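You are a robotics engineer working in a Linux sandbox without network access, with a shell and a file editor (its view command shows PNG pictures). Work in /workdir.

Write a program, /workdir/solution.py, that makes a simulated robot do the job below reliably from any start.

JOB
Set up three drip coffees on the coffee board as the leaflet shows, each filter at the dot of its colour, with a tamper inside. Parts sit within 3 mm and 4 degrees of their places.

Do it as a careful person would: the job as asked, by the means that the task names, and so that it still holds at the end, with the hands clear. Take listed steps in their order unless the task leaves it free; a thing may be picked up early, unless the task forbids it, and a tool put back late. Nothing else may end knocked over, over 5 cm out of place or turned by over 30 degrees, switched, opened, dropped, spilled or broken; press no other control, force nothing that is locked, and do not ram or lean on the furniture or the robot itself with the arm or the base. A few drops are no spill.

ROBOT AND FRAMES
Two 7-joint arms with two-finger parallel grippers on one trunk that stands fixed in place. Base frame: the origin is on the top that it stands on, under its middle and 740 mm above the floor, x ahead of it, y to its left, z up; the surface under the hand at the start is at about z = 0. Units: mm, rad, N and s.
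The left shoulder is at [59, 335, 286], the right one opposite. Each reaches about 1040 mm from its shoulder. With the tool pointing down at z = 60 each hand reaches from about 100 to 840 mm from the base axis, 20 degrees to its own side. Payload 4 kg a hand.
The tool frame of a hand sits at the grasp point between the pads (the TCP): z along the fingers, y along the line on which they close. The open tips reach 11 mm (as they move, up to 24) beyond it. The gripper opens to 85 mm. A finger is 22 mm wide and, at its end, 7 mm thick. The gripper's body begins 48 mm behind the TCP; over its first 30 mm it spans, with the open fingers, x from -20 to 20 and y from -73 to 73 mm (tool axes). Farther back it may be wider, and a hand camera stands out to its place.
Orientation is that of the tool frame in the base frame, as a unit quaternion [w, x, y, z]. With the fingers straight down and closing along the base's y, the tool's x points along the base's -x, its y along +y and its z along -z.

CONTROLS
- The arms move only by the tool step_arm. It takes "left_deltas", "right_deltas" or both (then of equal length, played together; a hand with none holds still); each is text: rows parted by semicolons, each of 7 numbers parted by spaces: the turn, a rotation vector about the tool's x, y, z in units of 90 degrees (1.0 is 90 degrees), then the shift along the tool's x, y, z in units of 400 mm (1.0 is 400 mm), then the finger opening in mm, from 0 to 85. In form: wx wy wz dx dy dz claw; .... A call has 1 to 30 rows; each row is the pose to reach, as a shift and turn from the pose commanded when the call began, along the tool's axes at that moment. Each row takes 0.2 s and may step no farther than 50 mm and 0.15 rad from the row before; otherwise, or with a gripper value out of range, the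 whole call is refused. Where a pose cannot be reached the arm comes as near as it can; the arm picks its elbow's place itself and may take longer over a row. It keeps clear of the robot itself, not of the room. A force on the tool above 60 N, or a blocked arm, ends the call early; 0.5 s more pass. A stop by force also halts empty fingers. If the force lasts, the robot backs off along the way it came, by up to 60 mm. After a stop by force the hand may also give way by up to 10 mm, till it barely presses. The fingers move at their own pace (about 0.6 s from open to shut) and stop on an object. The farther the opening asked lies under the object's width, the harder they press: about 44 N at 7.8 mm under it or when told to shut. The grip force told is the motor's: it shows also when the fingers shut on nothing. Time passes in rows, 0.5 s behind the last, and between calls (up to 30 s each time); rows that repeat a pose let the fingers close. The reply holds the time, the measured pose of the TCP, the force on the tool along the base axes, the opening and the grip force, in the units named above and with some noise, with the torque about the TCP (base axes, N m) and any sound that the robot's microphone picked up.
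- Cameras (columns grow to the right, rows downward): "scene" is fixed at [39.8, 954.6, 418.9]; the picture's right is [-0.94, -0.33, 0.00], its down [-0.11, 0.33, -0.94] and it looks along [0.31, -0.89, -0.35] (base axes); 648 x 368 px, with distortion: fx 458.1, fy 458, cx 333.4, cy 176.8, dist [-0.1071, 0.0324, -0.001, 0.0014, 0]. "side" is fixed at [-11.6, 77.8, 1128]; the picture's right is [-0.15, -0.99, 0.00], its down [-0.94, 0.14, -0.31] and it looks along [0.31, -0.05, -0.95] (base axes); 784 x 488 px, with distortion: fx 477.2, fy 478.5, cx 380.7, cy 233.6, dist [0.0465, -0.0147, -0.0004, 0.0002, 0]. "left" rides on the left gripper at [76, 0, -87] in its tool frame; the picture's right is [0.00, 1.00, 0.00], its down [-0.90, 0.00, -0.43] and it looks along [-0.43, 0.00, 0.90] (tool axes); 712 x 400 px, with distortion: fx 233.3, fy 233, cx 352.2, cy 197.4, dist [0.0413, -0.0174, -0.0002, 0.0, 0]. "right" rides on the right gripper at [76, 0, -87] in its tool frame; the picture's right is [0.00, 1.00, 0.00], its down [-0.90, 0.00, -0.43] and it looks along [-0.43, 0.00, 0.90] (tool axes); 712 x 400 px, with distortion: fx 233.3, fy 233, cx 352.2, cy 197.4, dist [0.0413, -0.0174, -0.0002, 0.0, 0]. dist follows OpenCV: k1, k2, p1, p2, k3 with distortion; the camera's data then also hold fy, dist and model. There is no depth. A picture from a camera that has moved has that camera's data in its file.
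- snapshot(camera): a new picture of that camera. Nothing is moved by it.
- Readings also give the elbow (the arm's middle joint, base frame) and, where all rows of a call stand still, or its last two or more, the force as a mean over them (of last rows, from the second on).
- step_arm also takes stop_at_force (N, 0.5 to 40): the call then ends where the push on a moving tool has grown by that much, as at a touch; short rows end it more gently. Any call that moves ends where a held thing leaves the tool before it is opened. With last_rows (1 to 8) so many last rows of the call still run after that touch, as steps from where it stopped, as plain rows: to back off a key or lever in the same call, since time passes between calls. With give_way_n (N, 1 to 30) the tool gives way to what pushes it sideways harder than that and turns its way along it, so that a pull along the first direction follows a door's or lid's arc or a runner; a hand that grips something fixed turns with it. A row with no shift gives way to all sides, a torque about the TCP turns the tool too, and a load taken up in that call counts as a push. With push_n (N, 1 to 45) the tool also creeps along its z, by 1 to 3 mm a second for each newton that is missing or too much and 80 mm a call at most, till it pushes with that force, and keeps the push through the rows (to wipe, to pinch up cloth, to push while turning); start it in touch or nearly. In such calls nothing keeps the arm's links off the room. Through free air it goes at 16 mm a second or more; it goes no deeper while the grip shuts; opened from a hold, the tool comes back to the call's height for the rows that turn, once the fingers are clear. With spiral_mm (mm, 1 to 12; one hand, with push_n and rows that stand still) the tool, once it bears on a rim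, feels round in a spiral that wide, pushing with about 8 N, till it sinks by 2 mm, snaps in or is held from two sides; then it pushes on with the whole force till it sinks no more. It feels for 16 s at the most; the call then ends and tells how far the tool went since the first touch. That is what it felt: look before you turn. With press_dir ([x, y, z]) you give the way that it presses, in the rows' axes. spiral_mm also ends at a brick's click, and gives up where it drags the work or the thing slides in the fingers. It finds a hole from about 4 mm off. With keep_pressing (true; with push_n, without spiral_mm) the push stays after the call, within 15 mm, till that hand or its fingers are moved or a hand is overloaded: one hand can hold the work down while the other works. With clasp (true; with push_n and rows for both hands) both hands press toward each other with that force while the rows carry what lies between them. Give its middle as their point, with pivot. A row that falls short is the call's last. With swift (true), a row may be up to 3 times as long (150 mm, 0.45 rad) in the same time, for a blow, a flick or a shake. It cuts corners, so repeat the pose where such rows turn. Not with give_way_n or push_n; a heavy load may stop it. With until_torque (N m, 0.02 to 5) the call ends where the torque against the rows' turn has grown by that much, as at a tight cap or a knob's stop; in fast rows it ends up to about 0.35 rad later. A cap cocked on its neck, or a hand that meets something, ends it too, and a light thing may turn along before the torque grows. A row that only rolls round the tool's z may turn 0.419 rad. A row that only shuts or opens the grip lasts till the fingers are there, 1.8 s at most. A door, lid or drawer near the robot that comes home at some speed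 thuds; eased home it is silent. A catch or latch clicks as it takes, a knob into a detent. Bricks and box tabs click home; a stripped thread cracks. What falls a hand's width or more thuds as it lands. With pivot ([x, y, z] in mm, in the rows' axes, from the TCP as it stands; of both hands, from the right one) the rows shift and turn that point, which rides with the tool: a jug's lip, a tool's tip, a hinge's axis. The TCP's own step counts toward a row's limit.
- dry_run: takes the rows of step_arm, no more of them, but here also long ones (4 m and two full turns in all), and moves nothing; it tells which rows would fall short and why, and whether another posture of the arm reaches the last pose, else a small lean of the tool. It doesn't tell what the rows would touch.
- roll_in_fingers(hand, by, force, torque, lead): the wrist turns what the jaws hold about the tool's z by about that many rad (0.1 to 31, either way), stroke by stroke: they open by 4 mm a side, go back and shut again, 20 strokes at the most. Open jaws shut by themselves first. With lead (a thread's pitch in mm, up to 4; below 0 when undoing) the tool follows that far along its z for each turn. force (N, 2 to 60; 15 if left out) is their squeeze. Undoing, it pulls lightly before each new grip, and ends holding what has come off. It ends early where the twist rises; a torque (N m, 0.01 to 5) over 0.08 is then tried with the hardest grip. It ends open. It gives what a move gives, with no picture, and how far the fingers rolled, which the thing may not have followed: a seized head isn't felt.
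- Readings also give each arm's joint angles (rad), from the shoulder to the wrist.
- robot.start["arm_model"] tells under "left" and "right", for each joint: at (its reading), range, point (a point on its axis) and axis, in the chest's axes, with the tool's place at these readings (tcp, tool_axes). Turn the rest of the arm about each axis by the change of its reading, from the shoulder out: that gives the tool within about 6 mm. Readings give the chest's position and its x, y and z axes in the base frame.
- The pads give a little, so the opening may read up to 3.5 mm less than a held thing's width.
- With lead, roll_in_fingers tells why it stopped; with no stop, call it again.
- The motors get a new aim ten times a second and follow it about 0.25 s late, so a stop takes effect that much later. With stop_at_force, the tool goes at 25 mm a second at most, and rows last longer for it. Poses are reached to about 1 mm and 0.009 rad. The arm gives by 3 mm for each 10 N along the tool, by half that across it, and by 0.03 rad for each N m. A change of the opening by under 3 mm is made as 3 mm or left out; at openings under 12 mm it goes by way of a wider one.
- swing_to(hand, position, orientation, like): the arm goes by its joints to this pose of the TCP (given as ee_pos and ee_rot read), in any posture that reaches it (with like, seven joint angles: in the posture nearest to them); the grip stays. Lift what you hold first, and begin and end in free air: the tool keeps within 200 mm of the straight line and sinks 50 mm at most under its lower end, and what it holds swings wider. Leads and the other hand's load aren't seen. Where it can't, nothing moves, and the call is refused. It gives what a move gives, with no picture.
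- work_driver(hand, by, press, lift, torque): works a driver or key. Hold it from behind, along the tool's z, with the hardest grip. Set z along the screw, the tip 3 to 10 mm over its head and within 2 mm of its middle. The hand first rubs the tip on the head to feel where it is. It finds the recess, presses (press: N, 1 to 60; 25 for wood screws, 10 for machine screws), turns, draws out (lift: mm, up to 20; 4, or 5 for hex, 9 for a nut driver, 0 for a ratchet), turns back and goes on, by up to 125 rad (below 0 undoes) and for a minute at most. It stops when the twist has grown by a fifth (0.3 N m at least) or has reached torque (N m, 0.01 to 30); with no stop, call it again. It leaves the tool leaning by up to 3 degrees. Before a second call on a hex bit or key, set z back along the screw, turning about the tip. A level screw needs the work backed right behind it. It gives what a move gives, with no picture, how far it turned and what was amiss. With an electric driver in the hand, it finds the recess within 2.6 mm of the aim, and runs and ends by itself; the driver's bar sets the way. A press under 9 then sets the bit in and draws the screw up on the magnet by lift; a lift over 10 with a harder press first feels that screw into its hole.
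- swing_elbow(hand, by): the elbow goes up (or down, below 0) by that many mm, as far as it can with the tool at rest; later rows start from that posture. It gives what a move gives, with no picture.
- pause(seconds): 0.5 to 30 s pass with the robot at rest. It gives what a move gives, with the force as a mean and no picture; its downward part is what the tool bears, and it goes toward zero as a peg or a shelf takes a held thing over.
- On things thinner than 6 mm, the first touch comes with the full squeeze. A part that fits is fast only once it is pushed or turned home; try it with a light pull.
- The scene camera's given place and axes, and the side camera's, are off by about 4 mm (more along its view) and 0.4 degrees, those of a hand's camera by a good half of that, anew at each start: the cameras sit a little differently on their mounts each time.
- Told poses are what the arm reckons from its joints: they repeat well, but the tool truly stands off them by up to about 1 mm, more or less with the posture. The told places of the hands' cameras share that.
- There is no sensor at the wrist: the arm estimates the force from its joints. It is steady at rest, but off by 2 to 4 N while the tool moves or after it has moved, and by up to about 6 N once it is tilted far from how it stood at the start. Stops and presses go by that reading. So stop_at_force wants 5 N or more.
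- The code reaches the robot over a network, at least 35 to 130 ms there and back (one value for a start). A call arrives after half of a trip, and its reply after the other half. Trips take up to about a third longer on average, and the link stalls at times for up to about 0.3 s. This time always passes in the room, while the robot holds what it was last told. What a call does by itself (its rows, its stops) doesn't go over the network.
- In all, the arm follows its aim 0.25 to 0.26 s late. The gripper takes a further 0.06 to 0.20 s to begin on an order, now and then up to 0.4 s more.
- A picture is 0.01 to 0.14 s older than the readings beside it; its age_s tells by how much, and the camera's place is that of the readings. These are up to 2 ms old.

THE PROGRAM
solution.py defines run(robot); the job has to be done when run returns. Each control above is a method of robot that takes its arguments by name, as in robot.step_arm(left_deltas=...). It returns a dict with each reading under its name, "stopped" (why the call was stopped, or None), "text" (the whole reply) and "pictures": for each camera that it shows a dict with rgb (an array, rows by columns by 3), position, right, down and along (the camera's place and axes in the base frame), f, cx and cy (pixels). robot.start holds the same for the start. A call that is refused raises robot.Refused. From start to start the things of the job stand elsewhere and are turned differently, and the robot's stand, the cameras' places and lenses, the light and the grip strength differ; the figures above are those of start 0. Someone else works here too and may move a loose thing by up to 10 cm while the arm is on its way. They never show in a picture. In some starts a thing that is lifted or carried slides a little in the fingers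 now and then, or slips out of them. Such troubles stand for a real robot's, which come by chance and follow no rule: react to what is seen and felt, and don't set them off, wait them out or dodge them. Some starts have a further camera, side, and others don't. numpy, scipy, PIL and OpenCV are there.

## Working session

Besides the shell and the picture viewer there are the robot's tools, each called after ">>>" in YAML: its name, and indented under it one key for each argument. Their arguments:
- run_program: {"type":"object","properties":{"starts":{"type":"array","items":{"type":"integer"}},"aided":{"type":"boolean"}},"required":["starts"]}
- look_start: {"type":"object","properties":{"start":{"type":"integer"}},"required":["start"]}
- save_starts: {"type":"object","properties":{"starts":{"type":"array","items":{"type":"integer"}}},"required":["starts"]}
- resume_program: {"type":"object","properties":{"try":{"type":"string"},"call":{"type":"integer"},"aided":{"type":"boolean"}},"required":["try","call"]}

Start 0 reads:
t: 0.0
left_ee_pos: [485.3, 245.0, 249.6]
left_ee_rot: [0.001, -0.001, 1.0, -0.001]
left_force: [0.0, 0.0, 0.0]
left_moment: [0.0, 0.0, 0.0]
left_width: 85.3
left_grip_force: 0.1
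left_joint angles: [-0.257, 0.428, -0.653, 1.604, 0.272, 1.203, 2.688]
left_elbow: [222.9, 380.0, 670.0]
right_ee_pos: [433.6, -154.1, 281.0]
right_ee_rot: [0.001, 0.0, 1.0, -0.001]
right_force: [0.0, 0.0, 0.0]
right_moment: [0.0, 0.0, 0.0]
right_width: 85.3
right_grip_force: 0.2
right_joint angles: [-0.065, 0.356, -0.698, 1.6, 0.237, 1.272, 2.47]
right_elbow: [202.0, -345.8, 681.9]
chest position: [0.1, 0.1, 285.8]
chest axes: [[1.0, 0.0004, 0.0], [-0.0004, 1.0, 0.0], [0.0, 0.0, 1.0]]
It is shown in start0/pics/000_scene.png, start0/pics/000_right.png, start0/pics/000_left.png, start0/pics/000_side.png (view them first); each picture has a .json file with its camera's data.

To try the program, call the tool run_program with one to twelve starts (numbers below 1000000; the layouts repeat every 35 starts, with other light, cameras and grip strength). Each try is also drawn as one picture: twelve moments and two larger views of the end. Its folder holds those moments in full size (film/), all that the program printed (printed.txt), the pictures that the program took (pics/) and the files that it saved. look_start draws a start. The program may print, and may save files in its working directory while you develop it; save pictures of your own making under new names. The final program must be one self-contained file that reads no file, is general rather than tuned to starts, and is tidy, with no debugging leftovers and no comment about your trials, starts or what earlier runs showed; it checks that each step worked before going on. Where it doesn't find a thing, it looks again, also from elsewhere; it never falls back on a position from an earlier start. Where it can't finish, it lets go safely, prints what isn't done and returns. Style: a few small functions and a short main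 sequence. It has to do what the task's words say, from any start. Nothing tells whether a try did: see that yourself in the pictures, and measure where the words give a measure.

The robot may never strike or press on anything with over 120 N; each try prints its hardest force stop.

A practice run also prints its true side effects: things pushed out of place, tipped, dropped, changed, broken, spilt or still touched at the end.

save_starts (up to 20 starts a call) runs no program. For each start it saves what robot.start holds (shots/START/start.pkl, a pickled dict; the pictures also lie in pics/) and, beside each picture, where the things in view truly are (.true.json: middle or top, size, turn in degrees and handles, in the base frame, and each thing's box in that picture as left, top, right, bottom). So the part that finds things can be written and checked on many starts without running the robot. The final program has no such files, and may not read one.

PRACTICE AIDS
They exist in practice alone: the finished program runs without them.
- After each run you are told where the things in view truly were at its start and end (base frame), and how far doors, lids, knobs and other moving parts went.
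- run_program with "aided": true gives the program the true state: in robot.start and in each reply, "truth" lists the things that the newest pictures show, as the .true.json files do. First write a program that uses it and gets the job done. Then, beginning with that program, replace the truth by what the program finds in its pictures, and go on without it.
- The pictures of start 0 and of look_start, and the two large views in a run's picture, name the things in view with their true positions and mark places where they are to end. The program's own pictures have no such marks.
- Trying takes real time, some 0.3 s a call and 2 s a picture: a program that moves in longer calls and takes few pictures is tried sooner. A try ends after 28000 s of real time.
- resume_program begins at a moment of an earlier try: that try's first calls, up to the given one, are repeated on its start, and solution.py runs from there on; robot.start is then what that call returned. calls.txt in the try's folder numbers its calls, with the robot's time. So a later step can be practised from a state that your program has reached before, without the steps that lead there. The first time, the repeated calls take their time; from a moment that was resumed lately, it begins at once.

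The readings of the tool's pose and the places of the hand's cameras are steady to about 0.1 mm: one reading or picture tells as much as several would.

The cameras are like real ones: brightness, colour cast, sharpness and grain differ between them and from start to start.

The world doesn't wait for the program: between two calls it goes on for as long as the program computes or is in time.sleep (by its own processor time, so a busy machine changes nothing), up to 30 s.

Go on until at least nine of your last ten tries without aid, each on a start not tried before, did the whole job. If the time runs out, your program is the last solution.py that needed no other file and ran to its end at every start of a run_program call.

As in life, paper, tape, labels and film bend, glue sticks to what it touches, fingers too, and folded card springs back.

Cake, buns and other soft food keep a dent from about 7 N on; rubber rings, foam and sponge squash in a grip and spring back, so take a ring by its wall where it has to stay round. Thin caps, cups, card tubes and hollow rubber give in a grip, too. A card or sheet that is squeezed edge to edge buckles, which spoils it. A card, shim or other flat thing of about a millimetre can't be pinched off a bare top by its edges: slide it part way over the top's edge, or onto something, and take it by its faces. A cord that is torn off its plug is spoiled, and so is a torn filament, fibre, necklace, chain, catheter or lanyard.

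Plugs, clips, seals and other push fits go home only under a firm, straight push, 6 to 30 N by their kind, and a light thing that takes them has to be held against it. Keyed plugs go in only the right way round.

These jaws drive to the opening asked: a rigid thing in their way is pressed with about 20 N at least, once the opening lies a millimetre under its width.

```bash
cd /workdir; ls -laR . | head -50; cat start0/pics/*.json; nproc; free -g; python3 --version
```

```text
.:
total 16
drwxr-xr-x  4 agent agent 4096 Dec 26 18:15 .
drwxr-xr-x 22 root  root  4096 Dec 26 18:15 ..
drwxr-xr-x  2 agent agent 4096 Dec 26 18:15 pics
drwxr-xr-x  3 agent agent 4096 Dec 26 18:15 start0

./pics:
total 8
drwxr-xr-x 2 agent agent 4096 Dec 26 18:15 .
drwxr-xr-x 4 agent agent 4096 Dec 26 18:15 ..

./start0:
total 12
drwxr-xr-x 3 agent agent 4096 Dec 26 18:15 .
drwxr-xr-x 4 agent agent 4096 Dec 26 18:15 ..
drwxr-xr-x 2 agent agent 4096 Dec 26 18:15 pics

./start0/pics:
total 1648
drwxr-xr-x 2 agent agent   4096 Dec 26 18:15 .
drwxr-xr-x 3 agent agent   4096 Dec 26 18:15 ..
-rw-r--r-- 1 agent agent    270 Jan  1  1970 000_left.json
-rw-r--r-- 1 agent agent 455469 Jan  1  1970 000_left.png
-rw-r--r-- 1 agent agent    270 Jan  1  1970 000_right.json
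-rw-r--r-- 1 agent agent 385862 Jan  1  1970 000_right.png
-rw-r--r-- 1 agent agent    272 Jan  1  1970 000_scene.json
-rw-r--r-- 1 agent agent 338421 Jan  1  1970 000_scene.png
-rw-r--r-- 1 agent agent    275 Jan  1  1970 000_side.json
-rw-r--r-- 1 agent agent 471980 Jan  1  1970 000_side.png
{"position": [408.9, 244.7, 337.3], "right": [-0.0017, 1.0, -0.0012], "down": [0.9016, 0.0021, 0.4327], "along": [0.4327, -0.0004, -0.9016], "f": 233.3, "cx": 352.2, "cy": 197.4, "fy": 233.0, "dist": [0.0413, -0.0174, -0.0002, 0.0, 0], "model": "radial", "age_s": 0.031}{"position": [358.5, -153.6, 368.1], "right": [-0.0004, 1.0, -0.0015], "down": [0.9016, 0.001, 0.4327], "along": [0.4327, -0.0012, -0.9016], "f": 233.3, "cx": 352.2, "cy": 197.4, "fy": 233.0, "dist": [0.0413, -0.0174, -0.0002, 0.0, 0], "model": "radial", "age_s": 0.023}{"position": [39.8, 954.6, 418.9], "right": [-0.9447, -0.3278, 0.0], "down": [-0.114, 0.3286, -0.9376], "along": [0.3074, -0.8857, -0.3478], "f": 458.1, "cx": 333.4, "cy": 176.8, "fy": 458.0, "dist": [-0.1071, 0.0324, -0.001, 0.0014, 0], "model": "radial", "age_s": 0.112}{"position": [-11.6, 77.8, 1128.0], "right": [-0.1519, -0.9884, 0.0], "down": [-0.9383, 0.1442, -0.3143], "along": [0.3107, -0.0477, -0.9493], "f": 477.2, "cx": 380.7, "cy": 233.6, "fy": 478.5, "dist": [0.0465, -0.0147, -0.0004, 0.0002, 0], "model": "radial", "age_s": 0.066}2
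               total        used        free      shared  buff/cache   available
Mem:               3           0           3           0           0           3
Swap:              0           0           0
Python 3.13.15
```

View /workdir/start0/pics/000_scene.png

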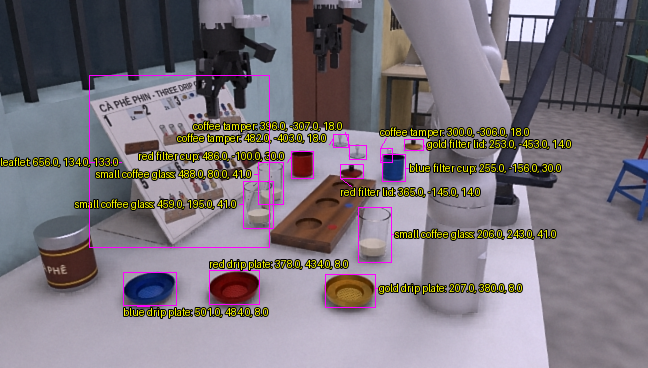

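View /workdir/start0/pics/000_side.png

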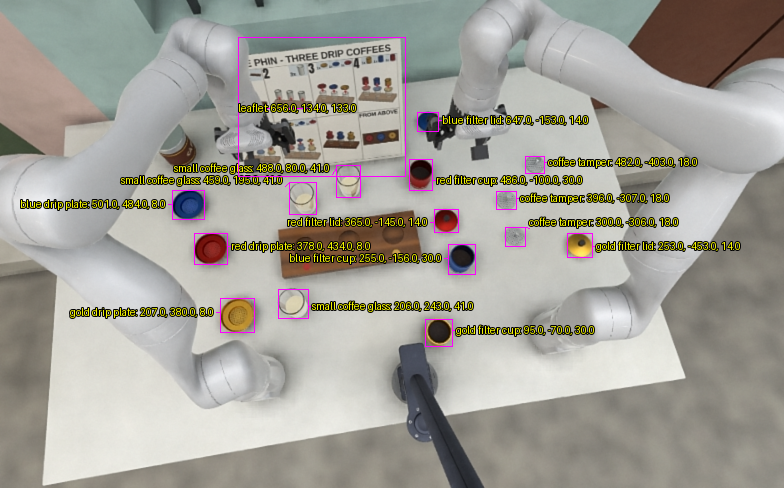

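View /workdir/start0/pics/000_left.png

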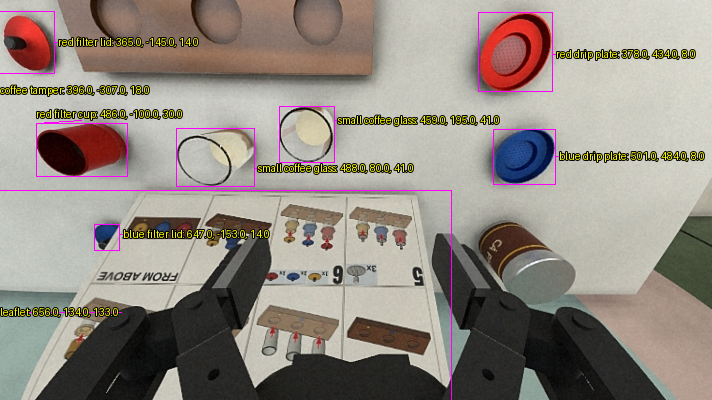

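View /workdir/start0/pics/000_right.png

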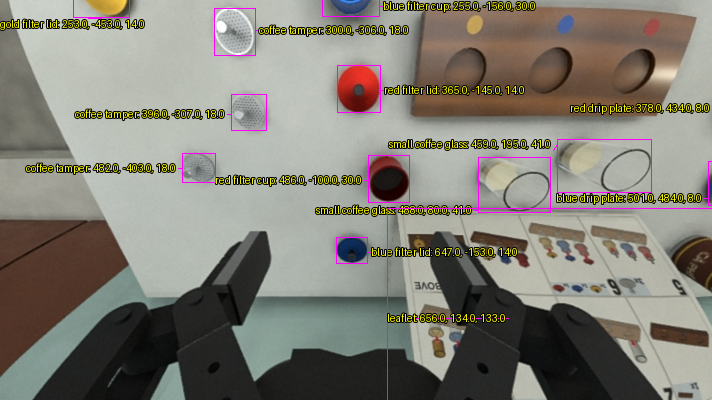

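>>> save_starts:
  starts: [0,1,2,3,4,5,6,7,8,9,10,11,12,13,14,15,16,17,18,19]

```text
shots/0: start.pkl, pics/000_scene.true.json, pics/000_right.true.json, pics/000_left.true.json, pics/000_side.true.json
shots/1: start.pkl, pics/000_scene.true.json, pics/000_right.true.json, pics/000_left.true.json, pics/000_side.true.json
shots/2: start.pkl, pics/000_scene.true.json, pics/000_right.true.json, pics/000_left.true.json, pics/000_side.true.json
shots/3: start.pkl, pics/000_scene.true.json, pics/000_right.true.json, pics/000_left.true.json, pics/000_side.true.json
shots/4: start.pkl, pics/000_scene.true.json, pics/000_right.true.json, pics/000_left.true.json, pics/000_side.true.json
shots/5: start.pkl, pics/000_scene.true.json, pics/000_right.true.json, pics/000_left.true.json, pics/000_side.true.json
shots/6: start.pkl, pics/000_scene.true.json, pics/000_right.true.json, pics/000_left.true.json, pics/000_side.true.json
shots/7: start.pkl, pics/000_scene.true.json, pics/000_right.true.json, pics/000_left.true.json, pics/000_side.true.json
shots/8: start.pkl, pics/000_scene.true.json, pics/000_right.true.json, pics/000_left.true.json, pics/000_side.true.json
shots/9: start.pkl, pics/000_scene.true.json, pics/000_right.true.json, pics/000_left.true.json, pics/000_side.true.json
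shots/10: start.pkl, pics/000_scene.true.json, pics/000_right.true.json, pics/000_left.true.json, pics/000_side.true.json
shots/11: start.pkl, pics/000_scene.true.json, pics/000_right.true.json, pics/000_left.true.json, pics/000_side.true.json
shots/12: start.pkl, pics/000_scene.true.json, pics/000_right.true.json, pics/000_left.true.json, pics/000_side.true.json
shots/13: start.pkl, pics/000_scene.true.json, pics/000_right.true.json, pics/000_left.true.json, pics/000_side.true.json
shots/14: start.pkl, pics/000_scene.true.json, pics/000_right.true.json, pics/000_left.true.json, pics/000_side.true.json
shots/15: start.pkl, pics/000_scene.true.json, pics/000_right.true.json, pics/000_left.true.json, pics/000_side.true.json
shots/16: start.pkl, pics/000_scene.true.json, pics/000_right.true.json, pics/000_left.true.json, pics/000_side.true.json
shots/17: start.pkl, pics/000_scene.true.json, pics/000_right.true.json, pics/000_left.true.json, pics/000_side.true.json
shots/18: start.pkl, pics/000_scene.true.json, pics/000_right.true.json, pics/000_left.true.json, pics/000_side.true.json
shots/19: start.pkl, pics/000_scene.true.json, pics/000_right.true.json, pics/000_left.true.json, pics/000_side.true.json
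```

>>> look_start:
  start: 1

```text
t: 0.0
left_ee_pos: [399.3, 227.3, 335.4]
left_ee_rot: [0.0, 0.0, 1.0, 0.0]
left_force: [0.0, 0.0, 0.0]
left_moment: [0.0, 0.0, 0.0]
left_width: 85.1
left_grip_force: 0.1
left_joint angles: [-0.663, 0.3, -1.243, 1.625, 0.288, 1.422, 2.532]
left_elbow: [148.1, 410.9, 688.8]
right_ee_pos: [435.4, -148.3, 330.6]
right_ee_rot: [0.0, 0.0, 1.0, 0.0]
right_force: [0.0, 0.0, 0.0]
right_moment: [0.0, 0.0, 0.0]
right_width: 85.1
right_grip_force: 0.1
right_joint angles: [-0.08, 0.344, -0.75, 1.463, 0.234, 1.428, 2.466]
right_elbow: [196.9, -348.2, 683.1]
chest position: [-0.0, 0.1, 285.6]
chest axes: [[1.0, 0.0, 0.0], [0.0, 1.0, 0.0], [0.0, 0.0, 1.0]]
pictures: runs/002_start1/pics/000_scene.png, runs/002_start1/pics/000_right.png, runs/002_start1/pics/000_left.png, runs/002_start1/pics/000_side.png
```

```bash
cd /workdir; ls shots/0 shots/0/pics; cat shots/0/pics/000_side.true.json; echo; python3 -c "
import pickle
d=pickle.load(open('shots/0/start.pkl','rb'))
for k,v in d.items():
    if k=='pictures':
        for c,p in v.items(): print(c,{a:(b if a!='rgb' else b.shape) for a,b in p.items()})
    else: print(k,repr(v))
"; pip list 2>/dev/null
```

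```text
shots/0:
pics
start.pkl

shots/0/pics:
000_left.json
000_left.png
000_left.true.json
000_right.json
000_right.png
000_right.true.json
000_scene.json
000_scene.png
000_scene.true.json
000_side.json
000_side.png
000_side.true.json
{"time_s": 0.0, "things": [{"name": "small coffee glass", "centre": [206.0, 243.0, 41.0], "size": [58.0, 58.0, 82.0], "yaw": -156.0, "tilt": 0, "foot_top_z": [0.0, 82.0], "box": [278, 289, 308, 318]}, {"name": "red drip plate", "centre": [378.0, 434.0, 8.0], "size": [78.0, 78.0, 16.0], "yaw": 30.0, "tilt": 0, "foot_top_z": [0.0, 16.0], "box": [194, 233, 227, 264]}, {"name": "red filter cup", "centre": [486.0, -100.0, 30.0], "size": [56.0, 56.0, 60.0], "yaw": 115.0, "tilt": 0, "foot_top_z": [0.0, 60.0], "box": [409, 159, 432, 190]}, {"name": "coffee tamper", "centre": [300.0, -306.0, 18.0], "size": [49.0, 49.0, 35.0], "yaw": 35.0, "tilt": 0, "foot_top_z": [0.0, 35.0], "box": [505, 227, 525, 246]}, {"name": "red filter lid", "centre": [365.0, -145.0, 14.0], "size": [60.0, 60.0, 28.0], "yaw": -10.0, "tilt": 0, "foot_top_z": [0.0, 28.0], "box": [434, 209, 458, 232]}, {"name": "small coffee glass", "centre": [459.0, 195.0, 41.0], "size": [58.0, 58.0, 82.0], "yaw": 144.0, "tilt": 0, "foot_top_z": [0.0, 82.0], "box": [289, 182, 316, 214]}, {"name": "blue drip plate", "centre": [501.0, 484.0, 8.0], "size": [78.0, 78.0, 16.0], "yaw": -78.0, "tilt": 0, "foot_top_z": [0.0, 16.0], "box": [172, 190, 204, 219]}, {"name": "blue filter cup", "centre": [255.0, -156.0, 30.0], "size": [56.0, 56.0, 60.0], "yaw": 155.0, "tilt": 0, "foot_top_z": [0.0, 60.0], "box": [448, 244, 475, 274]}, {"name": "coffee tamper", "centre": [396.0, -307.0, 18.0], "size": [49.0, 49.0, 35.0], "yaw": -157.0, "tilt": 0, "foot_top_z": [0.0, 35.0], "box": [496, 191, 516, 209]}, {"name":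 "blue filter lid", "centre": [647.0, -153.0, 14.0], "size": [60.0, 60.0, 28.0], "yaw": -169.0, "tilt": 0, "foot_top_z": [0.0, 28.0], "box": [417, 112, 438, 131]}, {"name": "small coffee glass", "centre": [488.0, 80.0, 41.0], "size": [58.0, 58.0, 82.0], "yaw": -146.0, "tilt": 0, "foot_top_z": [0.0, 82.0], "box": [336, 165, 360, 197]}, {"name": "gold drip plate", "centre": [207.0, 380.0, 8.0], "size": [78.0, 78.0, 16.0], "yaw": 68.0, "tilt": 0, "foot_top_z": [0.0, 16.0], "box": [220, 298, 254, 332]}, {"name": "gold filter cup", "centre": [95.0, -70.0, 30.0], "size": [56.0, 56.0, 60.0], "yaw": 4.0, "tilt": 0, "foot_top_z": [0.0, 60.0], "box": [425, 319, 452, 346]}, {"name": "coffee tamper", "centre": [482.0, -403.0, 18.0], "size": [49.0, 49.0, 35.0], "yaw": -96.0, "tilt": 0, "foot_top_z": [0.0, 35.0], "box": [525, 156, 544, 173]}, {"name": "gold filter lid", "centre": [253.0, -453.0, 14.0], "size": [60.0, 60.0, 28.0], "yaw": 7.0, "tilt": 0, "foot_top_z": [0.0, 28.0], "box": [567, 233, 592, 257]}, {"name": "leaflet", "centre": [656.0, 134.0, 133.0], "size": [420.0, 193.0, 265.0], "yaw": -91.0, "tilt": 0, "foot_top_z": [0.0, 265.0], "box": [238, 37, 405, 176]}]}
stopped None
text 't: 0.0\nleft_ee_pos: [485.3, 245.0, 249.6]\nleft_ee_rot: [0.001, -0.001, 1.0, -0.001]\nleft_force: [0.0, 0.0, 0.0]\nleft_moment: [0.0, 0.0, 0.0]\nleft_width: 85.3\nleft_grip_force: 0.1\nleft_joint angles: [-0.257, 0.428, -0.653, 1.604, 0.272, 1.203, 2.688]\nleft_elbow: [222.9, 380.0, 670.0]\nright_ee_pos: [433.6, -154.1, 281.0]\nright_ee_rot: [0.001, 0.0, 1.0, -0.001]\nright_force: [0.0, 0.0, 0.0]\nright_moment: [0.0, 0.0, 0.0]\nright_width: 85.3\nright_grip_force: 0.2\nright_joint angles: [-0.065, 0.356, -0.698, 1.6, 0.237, 1.272, 2.47]\nright_elbow: [202.0, -345.8, 681.9]\nchest position: [0.1, 0.1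, 285.8]\nchest axes: [[1.0, 0.0004, 0.0], [-0.0004, 1.0, 0.0], [0.0, 0.0, 1.0]]'
t 0.0
left_ee_pos [485.3, 245.0, 249.6]
left_ee_rot [0.001, -0.001, 1.0, -0.001]
left_force [0.0, 0.0, 0.0]
left_moment [0.0, 0.0, 0.0]
left_width 85.3
left_grip_force 0.1
left_joint angles [-0.257, 0.428, -0.653, 1.604, 0.272, 1.203, 2.688]
left_elbow [222.9, 380.0, 670.0]
right_ee_pos [433.6, -154.1, 281.0]
right_ee_rot [0.001, 0.0, 1.0, -0.001]
right_force [0.0, 0.0, 0.0]
right_moment [0.0, 0.0, 0.0]
right_width 85.3
right_grip_force 0.2
right_joint angles [-0.065, 0.356, -0.698, 1.6, 0.237, 1.272, 2.47]
right_elbow [202.0, -345.8, 681.9]
chest position [0.1, 0.1, 285.8]
chest axes [[1.0, 0.0004, 0.0], [-0.0004, 1.0, 0.0], [0.0, 0.0, 1.0]]
scene {'position': array([ 39.8, 954.6, 418.9]), 'right': array([-0.9447, -0.3278,  0.    ]), 'down': array([-0.114 ,  0.3286, -0.9376]), 'along': array([ 0.3074, -0.8857, -0.3478]), 'f': 458.1, 'cx': 333.4, 'cy': 176.8, 'fy': 458.0, 'dist': array([-0.1071,  0.0324, -0.001 ,  0.0014,  0.    ]), 'model': 'radial', 'age_s': 0.112, 'rgb': (368, 648, 3)}
right {'position': array([ 358.5, -153.6,  368.1]), 'right': array([-4.0e-04,  1.0e+00, -1.5e-03]), 'down': array([0.9016, 0.001 , 0.4327]), 'along': array([ 0.4327, -0.0012, -0.9016]), 'f': 233.3, 'cx': 352.2, 'cy': 197.4, 'fy': 233.0, 'dist': array([ 0.0413, -0.0174, -0.0002,  0.    ,  0.    ]), 'model': 'radial', 'age_s': 0.023, 'rgb': (400, 712, 3)}
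left {'position': array([408.9, 244.7, 337.3]), 'right': array([-0.0017,  1.    , -0.0012]), 'down': array([0.9016, 0.0021, 0.4327]), 'along': array([ 4.327e-01, -4.000e-04, -9.016e-01]), 'f': 233.3, 'cx': 352.2, 'cy': 197.4, 'fy': 233.0, 'dist': array([ 0.0413, -0.0174, -0.0002,  0.    ,  0.    ]), 'model': 'radial', 'age_s': 0.031, 'rgb': (400, 712, 3)}
side {'position': array([ -11.6,   77.8, 1128. ]), 'right': array([-0.1519, -0.9884,  0.    ]), 'down': array([-0.9383,  0.1442, -0.3143]), 'along': array([ 0.3107, -0.0477, -0.9493]), 'f': 477.2, 'cx': 380.7, 'cy': 233.6, 'fy': 478.5, 'dist': array([ 0.0465, -0.0147, -0.0004,  0.0002,  0.    ]), 'model': 'radial', 'age_s': 0.066, 'rgb': (488, 784, 3)}
arm_model {'left': {'at': [-0.25621, 0.42691, -0.65363, 1.60431, 0.27227, 1.20218, 2.68763], 'range': [[-3.05433, 3.05433], [-2.19911, 2.19911], [-3.05433, 3.05433], [0.03491, 2.53073], [-3.05433, 3.05433], [-2.04204, 2.04204], [-3.05433, 3.05433]], 'point': [[60.0, 330.0, -128.3], [58.6, 335.2, 0.0], [141.3, 363.4, 191.5], [223.4, 379.7, 384.6], [396.2, 288.8, 311.4], [485.0, 245.4, 273.4], [485.1, 245.0, 105.9]], 'axis': [[0.0, 0.0, -1.0], [-0.2534, 0.9674, 0.0], [0.4005, 0.1049, 0.9103], [0.3343, 0.9082, -0.2517], [0.8393, -0.4084, -0.359], [0.4373, 0.8993, -0.0007], [0.0009, -0.0012, -1.0]], 'slides': [False, False, False, False, False, False, False], 'tcp': [485.2, 244.8, -36.1], 'tool_axes': [[-1.0, -0.0013, -0.0009], [-0.0013, 1.0, -0.0013], [0.0009, -0.0012, -1.0]]}, 'right': {'at': [-0.06545, 0.35552, -0.69813, 1.60064, 0.23824, 1.27217, 2.46947], 'range': [[-3.05433, 3.05433], [-2.19911, 2.19911], [-3.05433, 3.05433], [0.03491, 2.53073], [-3.05433, 3.05433], [-2.04204, 2.04204], [-3.05433, 3.05433]], 'point': [[60.0, -330.0, -128.3], [59.6, -335.4, 0.0], [132.3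, -346.5, 197.3], [201.8, -346.2, 395.9], [354.2, -217.1, 336.0], [433.3, -153.9, 304.8], [433.4, -154.0, 137.3]], 'axis': [[0.0, 0.0, 1.0], [0.0654, 0.9979, 0.0], [-0.3473, 0.0228, -0.9375], [-0.5512, 0.8038, 0.2237], [-0.748, -0.5949, 0.2944], [-0.6229, 0.7823, -0.0018], [-0.001, 0.0015, 1.0]], 'slides': [False, False, False, False, False, False, False], 'tcp': [433.5, -154.3, -4.7], 'tool_axes': [[-1.0, -0.0002, -0.001], [-0.0002, 1.0, -0.0015], [0.001, -0.0015, -1.0]]}}
```

>>> save_starts:
  starts: [20,21,22,23,24]

```text
shots/20: start.pkl, pics/000_scene.true.json, pics/000_right.true.json, pics/000_left.true.json, pics/000_side.true.json
shots/21: start.pkl, pics/000_scene.true.json, pics/000_right.true.json, pics/000_left.true.json, pics/000_side.true.json
shots/22: start.pkl, pics/000_scene.true.json, pics/000_right.true.json, pics/000_left.true.json, pics/000_side.true.json
shots/23: start.pkl, pics/000_scene.true.json, pics/000_right.true.json, pics/000_left.true.json, pics/000_side.true.json
shots/24: start.pkl, pics/000_scene.true.json, pics/000_right.true.json, pics/000_left.true.json, pics/000_side.true.json
```

```bash
cd /workdir; python3 -c "
import numpy, scipy, cv2, PIL; print(numpy.__version__, scipy.__version__, cv2.__version__, PIL.__version__)
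import importlib
for m in ['torch','sklearn','matplotlib','skimage','numba','jax']:
    try: importlib.import_module(m); print(m,'yes')
    except Exception as e: print(m,'no')
"; which gcc g++ cc; df -h . | tail -1
mkdir -p dev view; cat > dev/common.py <<'EOF'
import pickle, json, glob, os, numpy as np, cv2
def load(s): return pickle.load(open(f'/workdir/shots/{s}/start.pkl','rb'))
def truth(s):
    out={}
    for f in glob.glob(f'/workdir/shots/{s}/pics/*.true.json'):
        for t in json.load(open(f))['things']:
            out[(t['name'],tuple(t['centre']))]=t
    return list(out.values())
def save(name,rgb,scale=1,interp=cv2.INTER_CUBIC):
    if scale!=1: rgb=cv2.resize(rgb,None,fx=scale,fy=scale,interpolation=interp)
    cv2.imwrite(f'/workdir/view/{name}.png',rgb[...,::-1] if rgb.ndim==3 else rgb)
def grid(ims,cols):
    h=max(i.shape[0] for i in ims); w=max(i.shape[1] for i in ims)
    rows=(len(ims)+cols-1)//cols
    g=np.zeros((rows*h,cols*w,3),np.uint8)
    for k,i in enumerate(ims):
        if i.ndim==2: i=np.dstack([i]*3)
        g[(k//cols)*h:(k//cols)*h+i.shape[0],(k%cols)*w:(k%cols)*w+i.shape[1]]=i
    return g
EOF
cd dev; python3 -c "
from common import *
ims=[]
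for s in range(25):
    d=load(s); print(s,list(d['pictures']), d['left_ee_pos'], d['right_ee_pos'], d['chest position'], d['pictures']['scene']['position'], d['pictures']['scene']['rgb'].shape, d['pictures']['left']['rgb'].shape, d['pictures']['left']['f'], d['pictures']['side']['position'] if 'side' in d['pictures'] else None)
    ims.append(d['pictures']['scene']['rgb'])
save('scenes0',grid(ims[:9],3))
save('scenes1',grid(ims[9:18],3))
for s in range(25):
    print(s, ' | '.join(f\"{t['name'].replace('filter ','').replace('drip ','').replace('small coffee ','').replace('coffee ','')} {t['centre'][0]:.0f},{t['centre'][1]:.0f}\" for t in sorted(truth(s),key=lambda t:t['name'].split()[-1])))
import collections
c=collections.Counter((t['name'],tuple(t['size']),tuple(t['foot_top_z'])) for s in range(25) for t in truth(s))
for k,v in sorted(c.items()): print(k,v)
"
```

```text
2.3.5 1.16.1 4.12.0 12.3.0
torch no
sklearn no
matplotlib no
skimage no
numba no
jax no
/dev/vda        252G  1.5G   80G   2% /
0 ['scene', 'right', 'left', 'side'] [485.3, 245.0, 249.6] [433.6, -154.1, 281.0] [0.1, 0.1, 285.8] [ 39.8 954.6 418.9] (368, 648, 3) (400, 712, 3) 233.3 [ -11.6   77.8 1128. ]
1 ['scene', 'right', 'left', 'side'] [399.3, 227.3, 335.4] [435.4, -148.3, 330.6] [-0.0, 0.1, 285.6] [ 10.3 996.6 453.9] (368, 648, 3) (400, 712, 3) 233.3 [  62.4  -14.8 1130.8]
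2 ['scene', 'right', 'left', 'side'] [432.1, 157.9, 247.8] [471.7, -270.1, 276.7] [0.0, -0.0, 285.9] [   72.6 -1056.8   431.6] (368, 648, 3) (400, 712, 3) 233.3 [   5.8 -220.6 1184.7]
3 ['scene', 'right', 'left', 'side'] [441.1, 130.1, 277.0] [485.0, -246.0, 334.7] [0.1, -0.2, 285.8] [ 128.5 -957.5  526.9] (368, 648, 3) (400, 712, 3) 233.3 [  -6.4  -95.1 1125.2]
4 ['scene', 'right', 'left', 'side'] [539.7, 66.8, 333.5] [431.2, -331.1, 284.7] [0.1, -0.1, 285.7] [-127.  -931.2  436. ] (368, 648, 3) (400, 712, 3) 233.3 [ -73.5  -69.9 1109.6]
5 ['scene', 'right', 'left', 'side'] [463.3, 285.4, 297.1] [427.8, -168.1, 281.6] [-0.0, 0.2, 285.9] [ 392.7 1155.9  354. ] (368, 648, 3) (400, 712, 3) 233.3 [  20.6   30.6 1269.2]
6 ['scene', 'right', 'left', 'side'] [495.3, 223.8, 301.0] [446.8, -107.6, 244.8] [-0.0, 0.0, 285.9] [ 261.6 -996.3  391.4] (368, 648, 3) (400, 712, 3) 233.3 [  12.   284.6 1186.4]
7 ['scene', 'right', 'left', 'side'] [538.9, 70.1, 327.5] [450.0, -484.1, 253.0] [0.0, 0.1, 285.5] [  160.4 -1387.9   571.7] (368, 648, 3) (400, 712, 3) 233.3 [ -77.4   83.9 1150.3]
8 ['scene', 'right', 'left', 'side'] [542.6, -32.3, 321.8] [448.4, -522.1, 337.3] [-0.1, 0.1, 285.8] [-686.1  765.8  620.8] (368, 648, 3) (400, 712, 3) 233.3 [ 407.7   70.8 1201.4]
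9 ['scene', 'right', 'left', 'side'] [541.0, -46.8, 299.0] [401.4, -577.0, 342.2] [-0.2, -0.1, 285.9] [  481.9 -1034.1   329.1] (368, 648, 3) (400, 712, 3) 233.3 [-146.8 -108.  1140.5]
10 ['scene', 'right', 'left', 'side'] [448.3, 102.9, 322.1] [451.8, -301.5, 265.4] [-0.0, 0.1, 285.7] [ 687.4 -895.9  371.6] (368, 648, 3) (400, 712, 3) 233.3 [ -55.    64.6 1121.7]
11 ['scene', 'right', 'left', 'side'] [499.6, 290.2, 283.6] [435.6, -148.1, 281.0] [0.1, -0.1, 285.7] [ 383.3 -960.4  358.7] (368, 648, 3) (400, 712, 3) 233.3 [  34.8  165.4 1191.2]
12 ['scene', 'right', 'left', 'side'] [543.3, -1.1, 293.8] [420.4, -475.4, 336.4] [0.0, 0.1, 285.7] [ -311.1 -1702.2   627.8] (368, 648, 3) (400, 712, 3) 233.3 [ -11.1   40.5 1055.2]
13 ['scene', 'right', 'left', 'side'] [488.7, 236.8, 255.4] [435.3, -150.1, 271.6] [-0.2, -0.1, 285.9] [ 380.2 -934.4  575.3] (368, 648, 3) (400, 712, 3) 233.3 [-584.1 -911.   652.1]
14 ['scene', 'right', 'left', 'side'] [477.3, 259.5, 266.3] [447.2, -107.6, 270.1] [-0.1, -0.1, 285.9] [-480.9 2039.5 1080.5] (368, 648, 3) (400, 712, 3) 233.3 [ 259.   -14.3 1140.6]
15 ['scene', 'right', 'left', 'side'] [403.9, 219.0, 287.5] [477.5, -259.8, 292.5] [-0.0, 0.0, 285.6] [  484.4 -1381.    546.2] (368, 648, 3) (400, 712, 3) 233.3 [  96.4  -16.2 1154.2]
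16 ['scene', 'right', 'left', 'side'] [494.2, 225.2, 299.1] [439.2, -137.5, 326.4] [0.1, -0.1, 285.7] [ 253.9 1165.9  337.9] (368, 648, 3) (400, 712, 3) 233.3 [-146.   309.5 1507. ]
17 ['scene', 'right', 'left', 'side'] [428.4, 166.4, 262.9] [462.3, -286.4, 305.6] [0.0, 0.0, 285.7] [ 170.2 1086.2  573.1] (368, 648, 3) (400, 712, 3) 233.3 [ -28.4 -121.2 1193.8]
18 ['scene', 'right', 'left', 'side'] [478.1, 258.4, 301.2] [435.4, -148.2, 271.7] [0.0, 0.2, 285.7] [ 262.3 -890.7  411.6] (368, 648, 3) (400, 712, 3) 233.3 [  74.5  146.4 1115.5]
19 ['scene', 'right', 'left', 'side'] [477.8, 480.0, 261.8] [372.0, -55.9, 341.3] [-0.0, -0.0, 285.8] [ 327.8 1064.2  576.2] (368, 648, 3) (400, 712, 3) 233.3 [-121.5  -15.2 1121.3]
20 ['scene', 'right', 'left', 'side'] [475.8, 408.9, 321.6] [376.3, -3.6, 249.7] [-0.0, -0.0, 285.8] [ 71.8 963.1 586.5] (368, 648, 3) (400, 712, 3) 233.3 [ 562.2  -17.6 1162.7]
21 ['scene', 'right', 'left', 'side'] [472.4, 268.9, 316.1] [420.3, -186.9, 331.6] [0.1, 0.1, 285.8] [-116.9 1031.3  569.9] (368, 648, 3) (400, 712, 3) 233.3 [ 388.8  255.9 1607.7]
22 ['scene', 'right', 'left', 'side'] [470.7, 411.4, 290.2] [450.5, -92.5, 300.2] [0.0, -0.0, 285.8] [  428.9 -1149.6   518.7] (368, 648, 3) (400, 712, 3) 233.3 [-106.3  987.2 1178.9]
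23 ['scene', 'right', 'left', 'side'] [537.4, 83.4, 321.0] [483.3, -312.2, 299.2] [-0.1, 0.0, 285.5] [ -26.9 -875.6  488.2] (368, 648, 3) (400, 712, 3) 233.3 [  56.9 -164.1 1115.6]
24 ['scene', 'right', 'left', 'side'] [441.7, 127.3, 319.6] [476.0, -261.9, 348.7] [-0.1, 0.0, 285.8] [  324.6 -1012.3   416.7] (368, 648, 3) (400, 712, 3) 233.3 [   5.6   -1.2 1169.3]
0 red cup 486,-100 | blue cup 255,-156 | gold cup 95,-70 | glass 206,243 | glass 459,195 | glass 488,80 | leaflet 656,134 | red lid 365,-145 | blue lid 647,-153 | gold lid 253,-453 | red plate 378,434 | blue plate 501,484 | gold plate 207,380 | tamper 300,-306 | tamper 396,-307 | tamper 482,-403
1 board 338,200 | red cup 593,-249 | blue cup 455,51 | gold cup 299,-358 | glass 460,402 | glass 132,220 | glass 509,510 | red lid 156,87 | blue lid 533,-72 | gold lid 304,-135 | red plate 391,524 | blue plate 475,290 | gold plate 231,551 | tamper 249,-270 | tamper 408,-100 | tamper 445,-215
2 board 338,0 | red cup 493,-59 | blue cup 316,-413 | gold cup 226,-14 | glass 140,185 | glass 449,300 | glass 468,134 | red lid 317,-241 | blue lid 574,-352 | gold lid 130,-92 | red plate 331,330 | blue plate 446,417 | gold plate 174,348 | tamper 167,-414 | tamper 456,-554 | tamper 403,-437
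3 red cup 423,-519 | blue cup 156,10 | gold cup 217,-258 | glass 370,311 | glass 466,447 | glass 153,179 | leaflet 654,19 | red lid 594,-412 | blue lid 308,-278 | gold lid 247,-465 | red plate 186,348 | blue plate 514,318 | gold plate 468,149 | tamper 271,-369 | tamper 443,-416 | tamper 521,-256
4 red cup 311,-495 | blue cup 424,-222 | gold cup 411,-104 | glass 422,17 | glass 92,118 | glass 424,108 | leaflet 592,-77 | red lid 108,-83 | blue lid 347,-308 | gold lid 163,-531 | red plate 354,216 | blue plate 581,221 | gold plate 387,393 | tamper 166,-232 | tamper 227,-322 | tamper 427,-370
5 red cup 459,-153 | blue cup 257,-147 | gold cup 454,-39 | glass 203,185 | glass 476,117 | glass 369,326 | leaflet 654,110 | red lid 615,-363 | blue lid 59,-160 | gold lid 334,-328 | red plate 225,349 | blue plate 544,488 | gold plate 222,542 | tamper 171,-409 | tamper 348,-141 | tamper 530,-273
6 red cup 413,-427 | blue cup 169,40 | gold cup 206,-83 | glass 161,228 | glass 172,350 | glass 444,290 | leaflet 626,112 | red lid 53,-163 | blue lid 384,-119 | gold lid 444,-268 | red plate 340,514 | blue plate 487,431 | gold plate 348,337 | tamper 189,-413 | tamper 267,-272 | tamper 671,-189
7 red cup 462,-204 | blue cup 111,-113 | gold cup 333,-234 | glass 198,83 | glass 272,269 | glass 458,120 | leaflet 632,-50 | red lid 284,-334 | blue lid 500,-537 | gold lid 407,-334 | red plate 497,235 | blue plate 428,422 | gold plate 289,416 | tamper 252,-520 | tamper 344,-532 | tamper 628,-334
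8 red cup 173,-240 | blue cup 306,-365 | gold cup 196,-127 | glass 106,70 | glass 422,191 | glass 479,-166 | leaflet 652,-119 | red lid 206,-430 | blue lid 488,-471 | gold lid 386,-650 | red plate 478,339 | blue plate 321,345 | gold plate 155,221 | tamper 154,-597 | tamper 345,-542 | tamper 663,-494
9 red cup 478,-223 | blue cup 485,-124 | gold cup 209,-523 | glass 142,-42 | glass 176,213 | glass 499,143 | leaflet 652,-53 | red lid 466,-313 | blue lid 518,-421 | gold lid 255,-260 | red plate 352,308 | blue plate 527,357 | gold plate 287,439 | tamper 278,-411 | tamper 414,-537 | tamper 425,-451
10 red cup 437,-235 | blue cup 98,-150 | gold cup 326,-269 | glass 185,-39 | glass 458,32 | glass 449,271 | leaflet 654,-3 | red lid 551,-313 | blue lid 463,-79 | gold lid 157,-311 | red plate 193,79 | blue plate 391,411 | gold plate 299,266 | tamper 319,-392 | tamper 416,-345 | tamper 662,-334
11 red cup 301,-178 | blue cup 180,-146 | gold cup 569,-140 | glass 449,425 | glass 133,212 | glass 550,413 | leaflet 659,131 | red lid 483,121 | blue lid 395,-296 | gold lid 146,14 | red plate 462,233 | blue plate 421,530 | gold plate 185,365 | tamper 241,-332 | tamper 494,-297 | tamper 544,-407
12 red cup 483,-202 | blue cup 471,-358 | gold cup 589,-394 | glass 214,-160 | glass 105,104 | glass 453,43 | leaflet 631,-27 | red lid 236,-597 | blue lid 349,-351 | gold lid 113,-207 | red plate 312,192 | blue plate 441,234 | gold plate 154,196 | tamper 200,-379 | tamper 256,-508 | tamper 404,-592
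13 red cup 427,-49 | blue cup 126,-226 | gold cup 462,-160 | glass 400,118 | glass 284,502 | glass 341,385 | leaflet 584,159 | red lid 96,-13 | blue lid 289,-151 | gold lid 138,99 | red plate 211,389 | blue plate 469,451 | gold plate 85,560 | tamper 279,-416 | tamper 347,-276 | tamper 643,-155
14 red cup 399,-52 | blue cup 129,-108 | gold cup 477,122 | glass 166,111 | glass 399,529 | glass 218,383 | leaflet 649,226 | red lid 225,-47 | blue lid 588,-92 | gold lid 448,-199 | red plate 458,429 | blue plate 462,304 | gold plate 54,482 | tamper 182,-231 | tamper 331,-165 | tamper 499,-43
15 board 338,0 | red cup 490,-236 | blue cup 177,52 | gold cup 488,-86 | glass 399,376 | glass 483,65 | glass 472,143 | red lid 111,-157 | blue lid 647,-247 | gold lid 422,-536 | red plate 68,186 | blue plate 421,269 | gold plate 202,363 | tamper 286,-316 | tamper 380,-419 | tamper 475,-339
16 red cup 122,-104 | blue cup 456,-80 | gold cup 139,45 | glass 497,165 | glass 484,61 | glass 386,318 | leaflet 658,60 | red lid 249,-200 | blue lid 544,-213 | gold lid 362,-308 | red plate 351,583 | blue plate 644,363 | gold plate 179,351 | tamper 210,-381 | tamper 445,-206 | tamper 471,-365
17 board 338,100 | red cup 544,-405 | blue cup 103,-215 | gold cup 422,-277 | glass 397,344 | glass 479,-11 | glass 550,491 | red lid 117,2 | blue lid 631,-226 | gold lid 200,131 | red plate 423,510 | blue plate 454,167 | gold plate 281,575 | tamper 160,-412 | tamper 259,-282 | tamper 418,-402
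18 red cup 370,-182 | blue cup 443,72 | gold cup 117,-190 | glass 535,374 | glass 289,370 | glass 167,274 | leaflet 657,110 | red lid 202,-122 | blue lid 592,-166 | gold lid 214,129 | red plate 469,274 | blue plate 418,474 | gold plate 182,466 | tamper 259,-350 | tamper 447,-396 | tamper 506,-318
19 red cup 302,-382 | blue cup 263,-100 | gold cup 480,48 | glass 191,357 | glass 183,122 | glass 500,470 | red lid 411,-97 | blue lid 549,-183 | gold lid 220,19 | tin lid 650,550 | red plate 331,459 | blue plate 421,612 | gold plate 476,358 | tamper 220,-281 | tamper 342,-274 | tamper 433,-214
20 board 338,100 | red cup 488,142 | blue cup 140,-72 | gold cup 217,100 | glass 206,384 | glass 178,290 | glass 179,193 | red lid 539,-176 | blue lid 400,-130 | gold lid 501,47 | red plate 336,449 | blue plate 467,418 | gold plate 146,508 | tamper 238,-281 | tamper 313,-447 | tamper 421,-284
21 red cup 452,125 | blue cup 435,-235 | gold cup 461,-140 | glass 191,150 | glass 505,474 | glass 542,379 | leaflet 640,74 | red lid 208,-35 | blue lid 468,18 | gold lid 268,-383 | red plate 378,366 | blue plate 88,210 | gold plate 326,535 | tamper 322,-257 | tamper 527,-298 | tamper 641,-344
22 red cup 378,-40 | blue cup 167,155 | gold cup 161,36 | glass 220,288 | glass 149,399 | glass 506,420 | red lid 168,-283 | blue lid 531,-156 | gold lid 278,-50 | tin lid 650,600 | red plate 324,446 | blue plate 477,538 | gold plate 164,594 | tamper 283,-295 | tamper 375,-230 | tamper 622,-225
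23 red cup 610,-384 | blue cup 462,-116 | gold cup 231,-362 | glass 456,125 | glass 201,177 | glass 405,323 | leaflet 628,66 | red lid 198,-190 | blue lid 436,-258 | gold lid 173,-439 | red plate 235,416 | blue plate 527,390 | gold plate 185,-3 | tamper 318,-339 | tamper 364,-466 | tamper 481,-411
24 red cup 348,-262 | blue cup 145,-232 | gold cup 115,-60 | glass 210,309 | glass 334,297 | glass 117,167 | leaflet 563,21 | red lid 113,-518 | blue lid 397,-375 | gold lid 394,-487 | red plate 385,93 | blue plate 445,399 | gold plate 325,439 | tamper 172,-409 | tamper 301,-355 | tamper 490,-261
('blue drip plate', (78.0, 78.0, 16.0), (0.0, 16.0)) 25
('blue filter cup', (56.0, 56.0, 60.0), (0.0, 60.0)) 25
('blue filter lid', (60.0, 60.0, 28.0), (0.0, 28.0)) 25
('coffee board', (336.0, 120.0, 24.0), (0.0, 24.0)) 5
('coffee tamper', (49.0, 49.0, 35.0), (0.0, 35.0)) 75
('coffee tin lid', (85.0, 85.0, 14.0), (85.0, 100.0)) 2
('gold drip plate', (78.0, 78.0, 16.0), (0.0, 16.0)) 25
('gold filter cup', (56.0, 56.0, 60.0), (0.0, 60.0)) 25
('gold filter lid', (60.0, 60.0, 28.0), (0.0, 28.0)) 25
('leaflet', (420.0, 193.0, 265.0), (0.0, 265.0)) 18
('red drip plate', (78.0, 78.0, 16.0), (0.0, 16.0)) 25
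('red filter cup', (56.0, 56.0, 60.0), (0.0, 60.0)) 25
('red filter lid', (60.0, 60.0, 28.0), (0.0, 28.0)) 25
('small coffee glass', (58.0, 58.0, 82.0), (0.0, 82.0)) 75which: no gcc in (/usr/local/sbin:/usr/local/bin:/usr/sbin:/usr/bin:/sbin:/bin)
which: no g++ in (/usr/local/sbin:/usr/local/bin:/usr/sbin:/usr/bin:/sbin:/bin)
which: no cc in (/usr/local/sbin:/usr/local/bin:/usr/sbin:/usr/bin:/sbin:/bin)
```

View /workdir/view/scenes0.png

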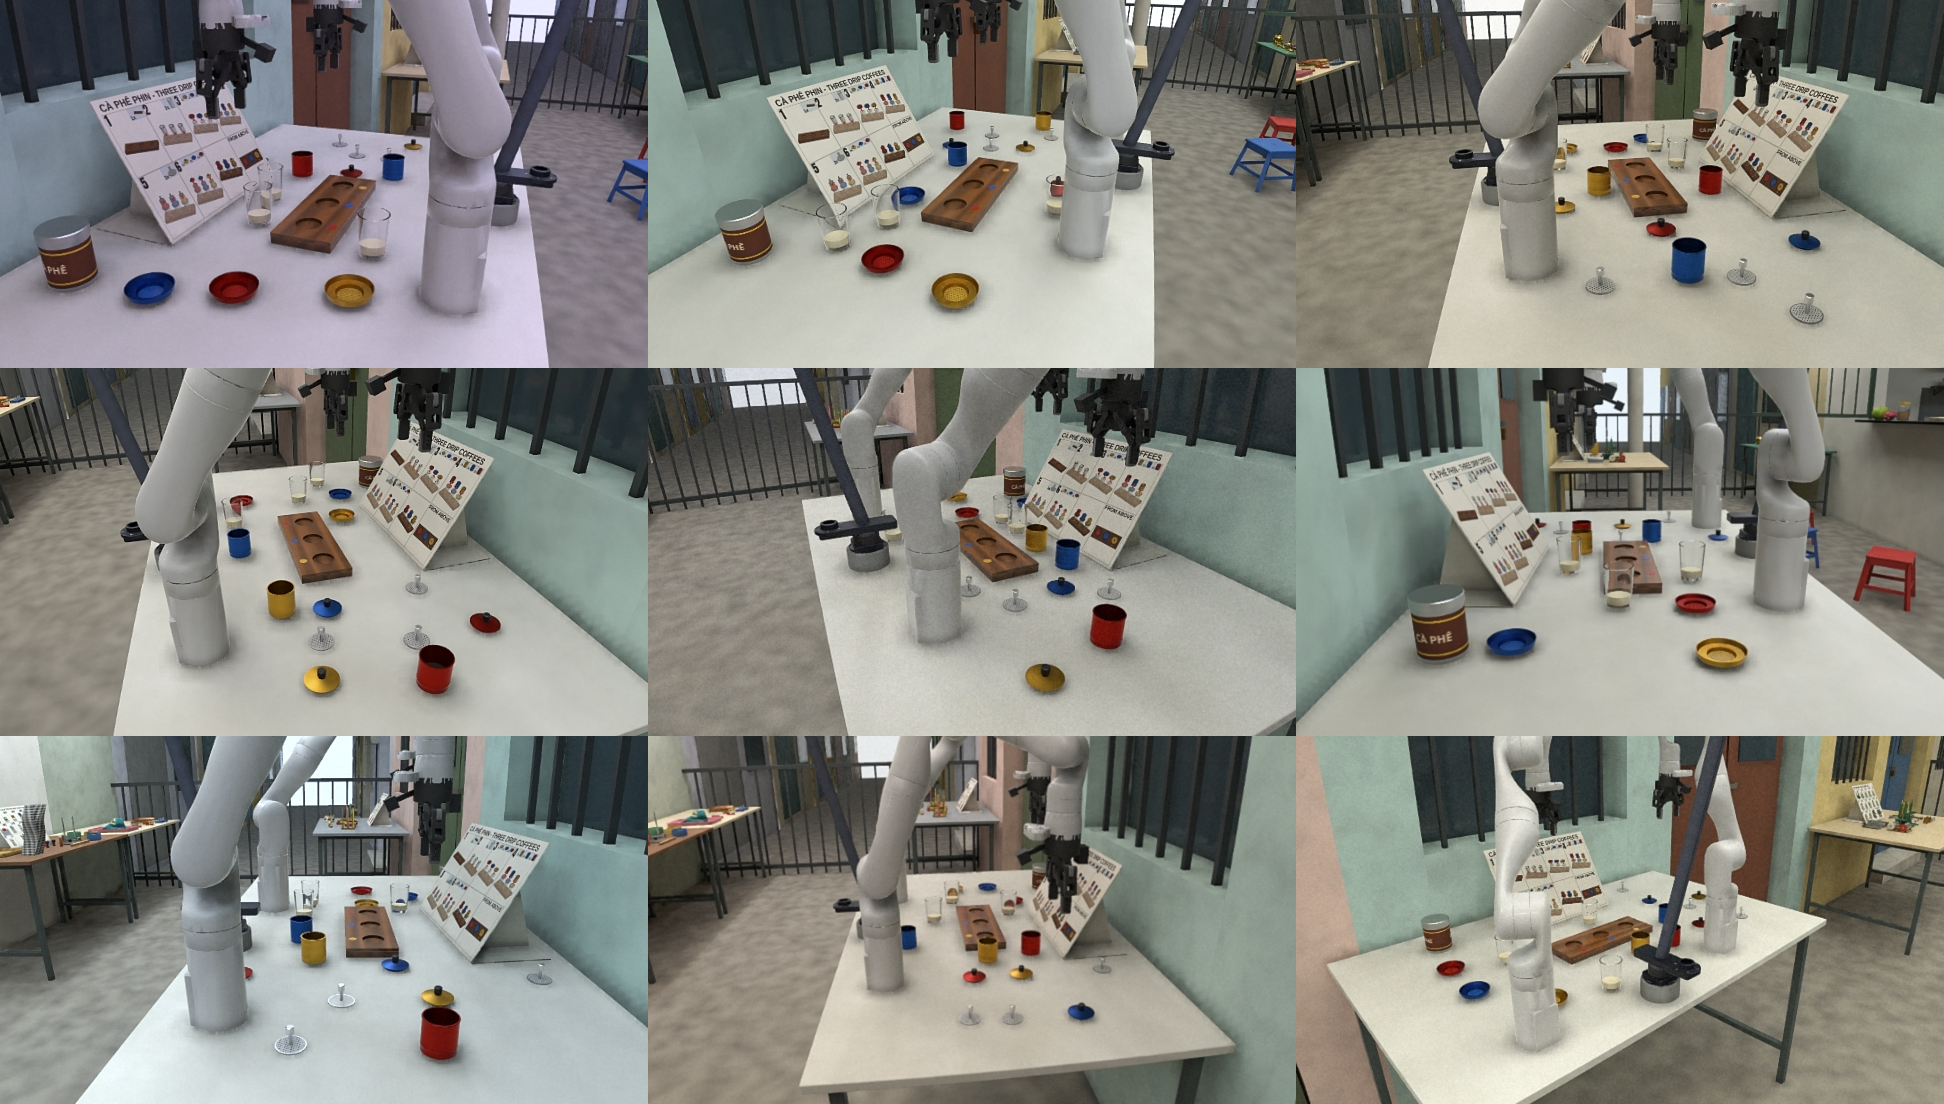

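```bash
cd /workdir/dev; python3 -c "
from common import *
ims=[load(s)['pictures']['side']['rgb'] for s in [1,2,3,4,5,6]]
save('sides0',grid(ims,2))
for s in [1,2,15,17,20]:
    print([t for t in truth(s) if 'board' in t['name']])
for s in range(25):
    print(s,[(t['centre'],t['yaw']) for t in truth(s) if 'leaflet' in t['name']])
"
```

```text
[{'name': 'coffee board', 'centre': [338.0, 200.0, 12.0], 'size': [336.0, 120.0, 24.0], 'yaw': -90.0, 'tilt': 0, 'foot_top_z': [0.0, 24.0], 'box': [214, 48, 449, 134]}]
[{'name': 'coffee board', 'centre': [338.0, 0.0, 12.0], 'size': [336.0, 120.0, 24.0], 'yaw': -90.0, 'tilt': 0, 'foot_top_z': [0.0, 24.0], 'box': [39, 1, 363, 124]}]
[{'name': 'coffee board', 'centre': [338.0, 0.0, 12.0], 'size': [336.0, 120.0, 24.0], 'yaw': -90.0, 'tilt': 0, 'foot_top_z': [0.0, 24.0], 'box': [42, 39, 319, 138]}]
[{'name': 'coffee board', 'centre': [338.0, 100.0, 12.0], 'size': [336.0, 120.0, 24.0], 'yaw': -90.0, 'tilt': 0, 'foot_top_z': [0.0, 24.0], 'box': [136, 9, 443, 124]}]
[{'name': 'coffee board', 'centre': [338.0, 100.0, 12.0], 'size': [336.0, 120.0, 24.0], 'yaw': -90.0, 'tilt': 0, 'foot_top_z': [0.0, 24.0], 'box': [-17, -29, 261, 86]}]
0 [([656.0, 134.0, 133.0], -91.0)]
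1 []
2 []
3 [([654.0, 19.0, 133.0], -88.0)]
4 [([592.0, -77.0, 133.0], -89.0)]
5 [([654.0, 110.0, 133.0], -93.0)]
6 [([626.0, 112.0, 133.0], -84.0)]
7 [([632.0, -50.0, 133.0], -89.0)]
8 [([652.0, -119.0, 133.0], -87.0)]
9 [([652.0, -53.0, 133.0], -91.0)]
10 [([654.0, -3.0, 133.0], -94.0)]
11 [([659.0, 131.0, 133.0], -89.0)]
12 [([631.0, -27.0, 133.0], -89.0)]
13 [([584.0, 159.0, 133.0], -88.0)]
14 [([649.0, 226.0, 133.0], -89.0)]
15 []
16 [([658.0, 60.0, 133.0], -90.0)]
17 []
18 [([657.0, 110.0, 133.0], -93.0)]
19 []
20 []
21 [([640.0, 74.0, 133.0], -89.0)]
22 []
23 [([628.0, 66.0, 133.0], -91.0)]
24 [([563.0, 21.0, 133.0], -89.0)]
```

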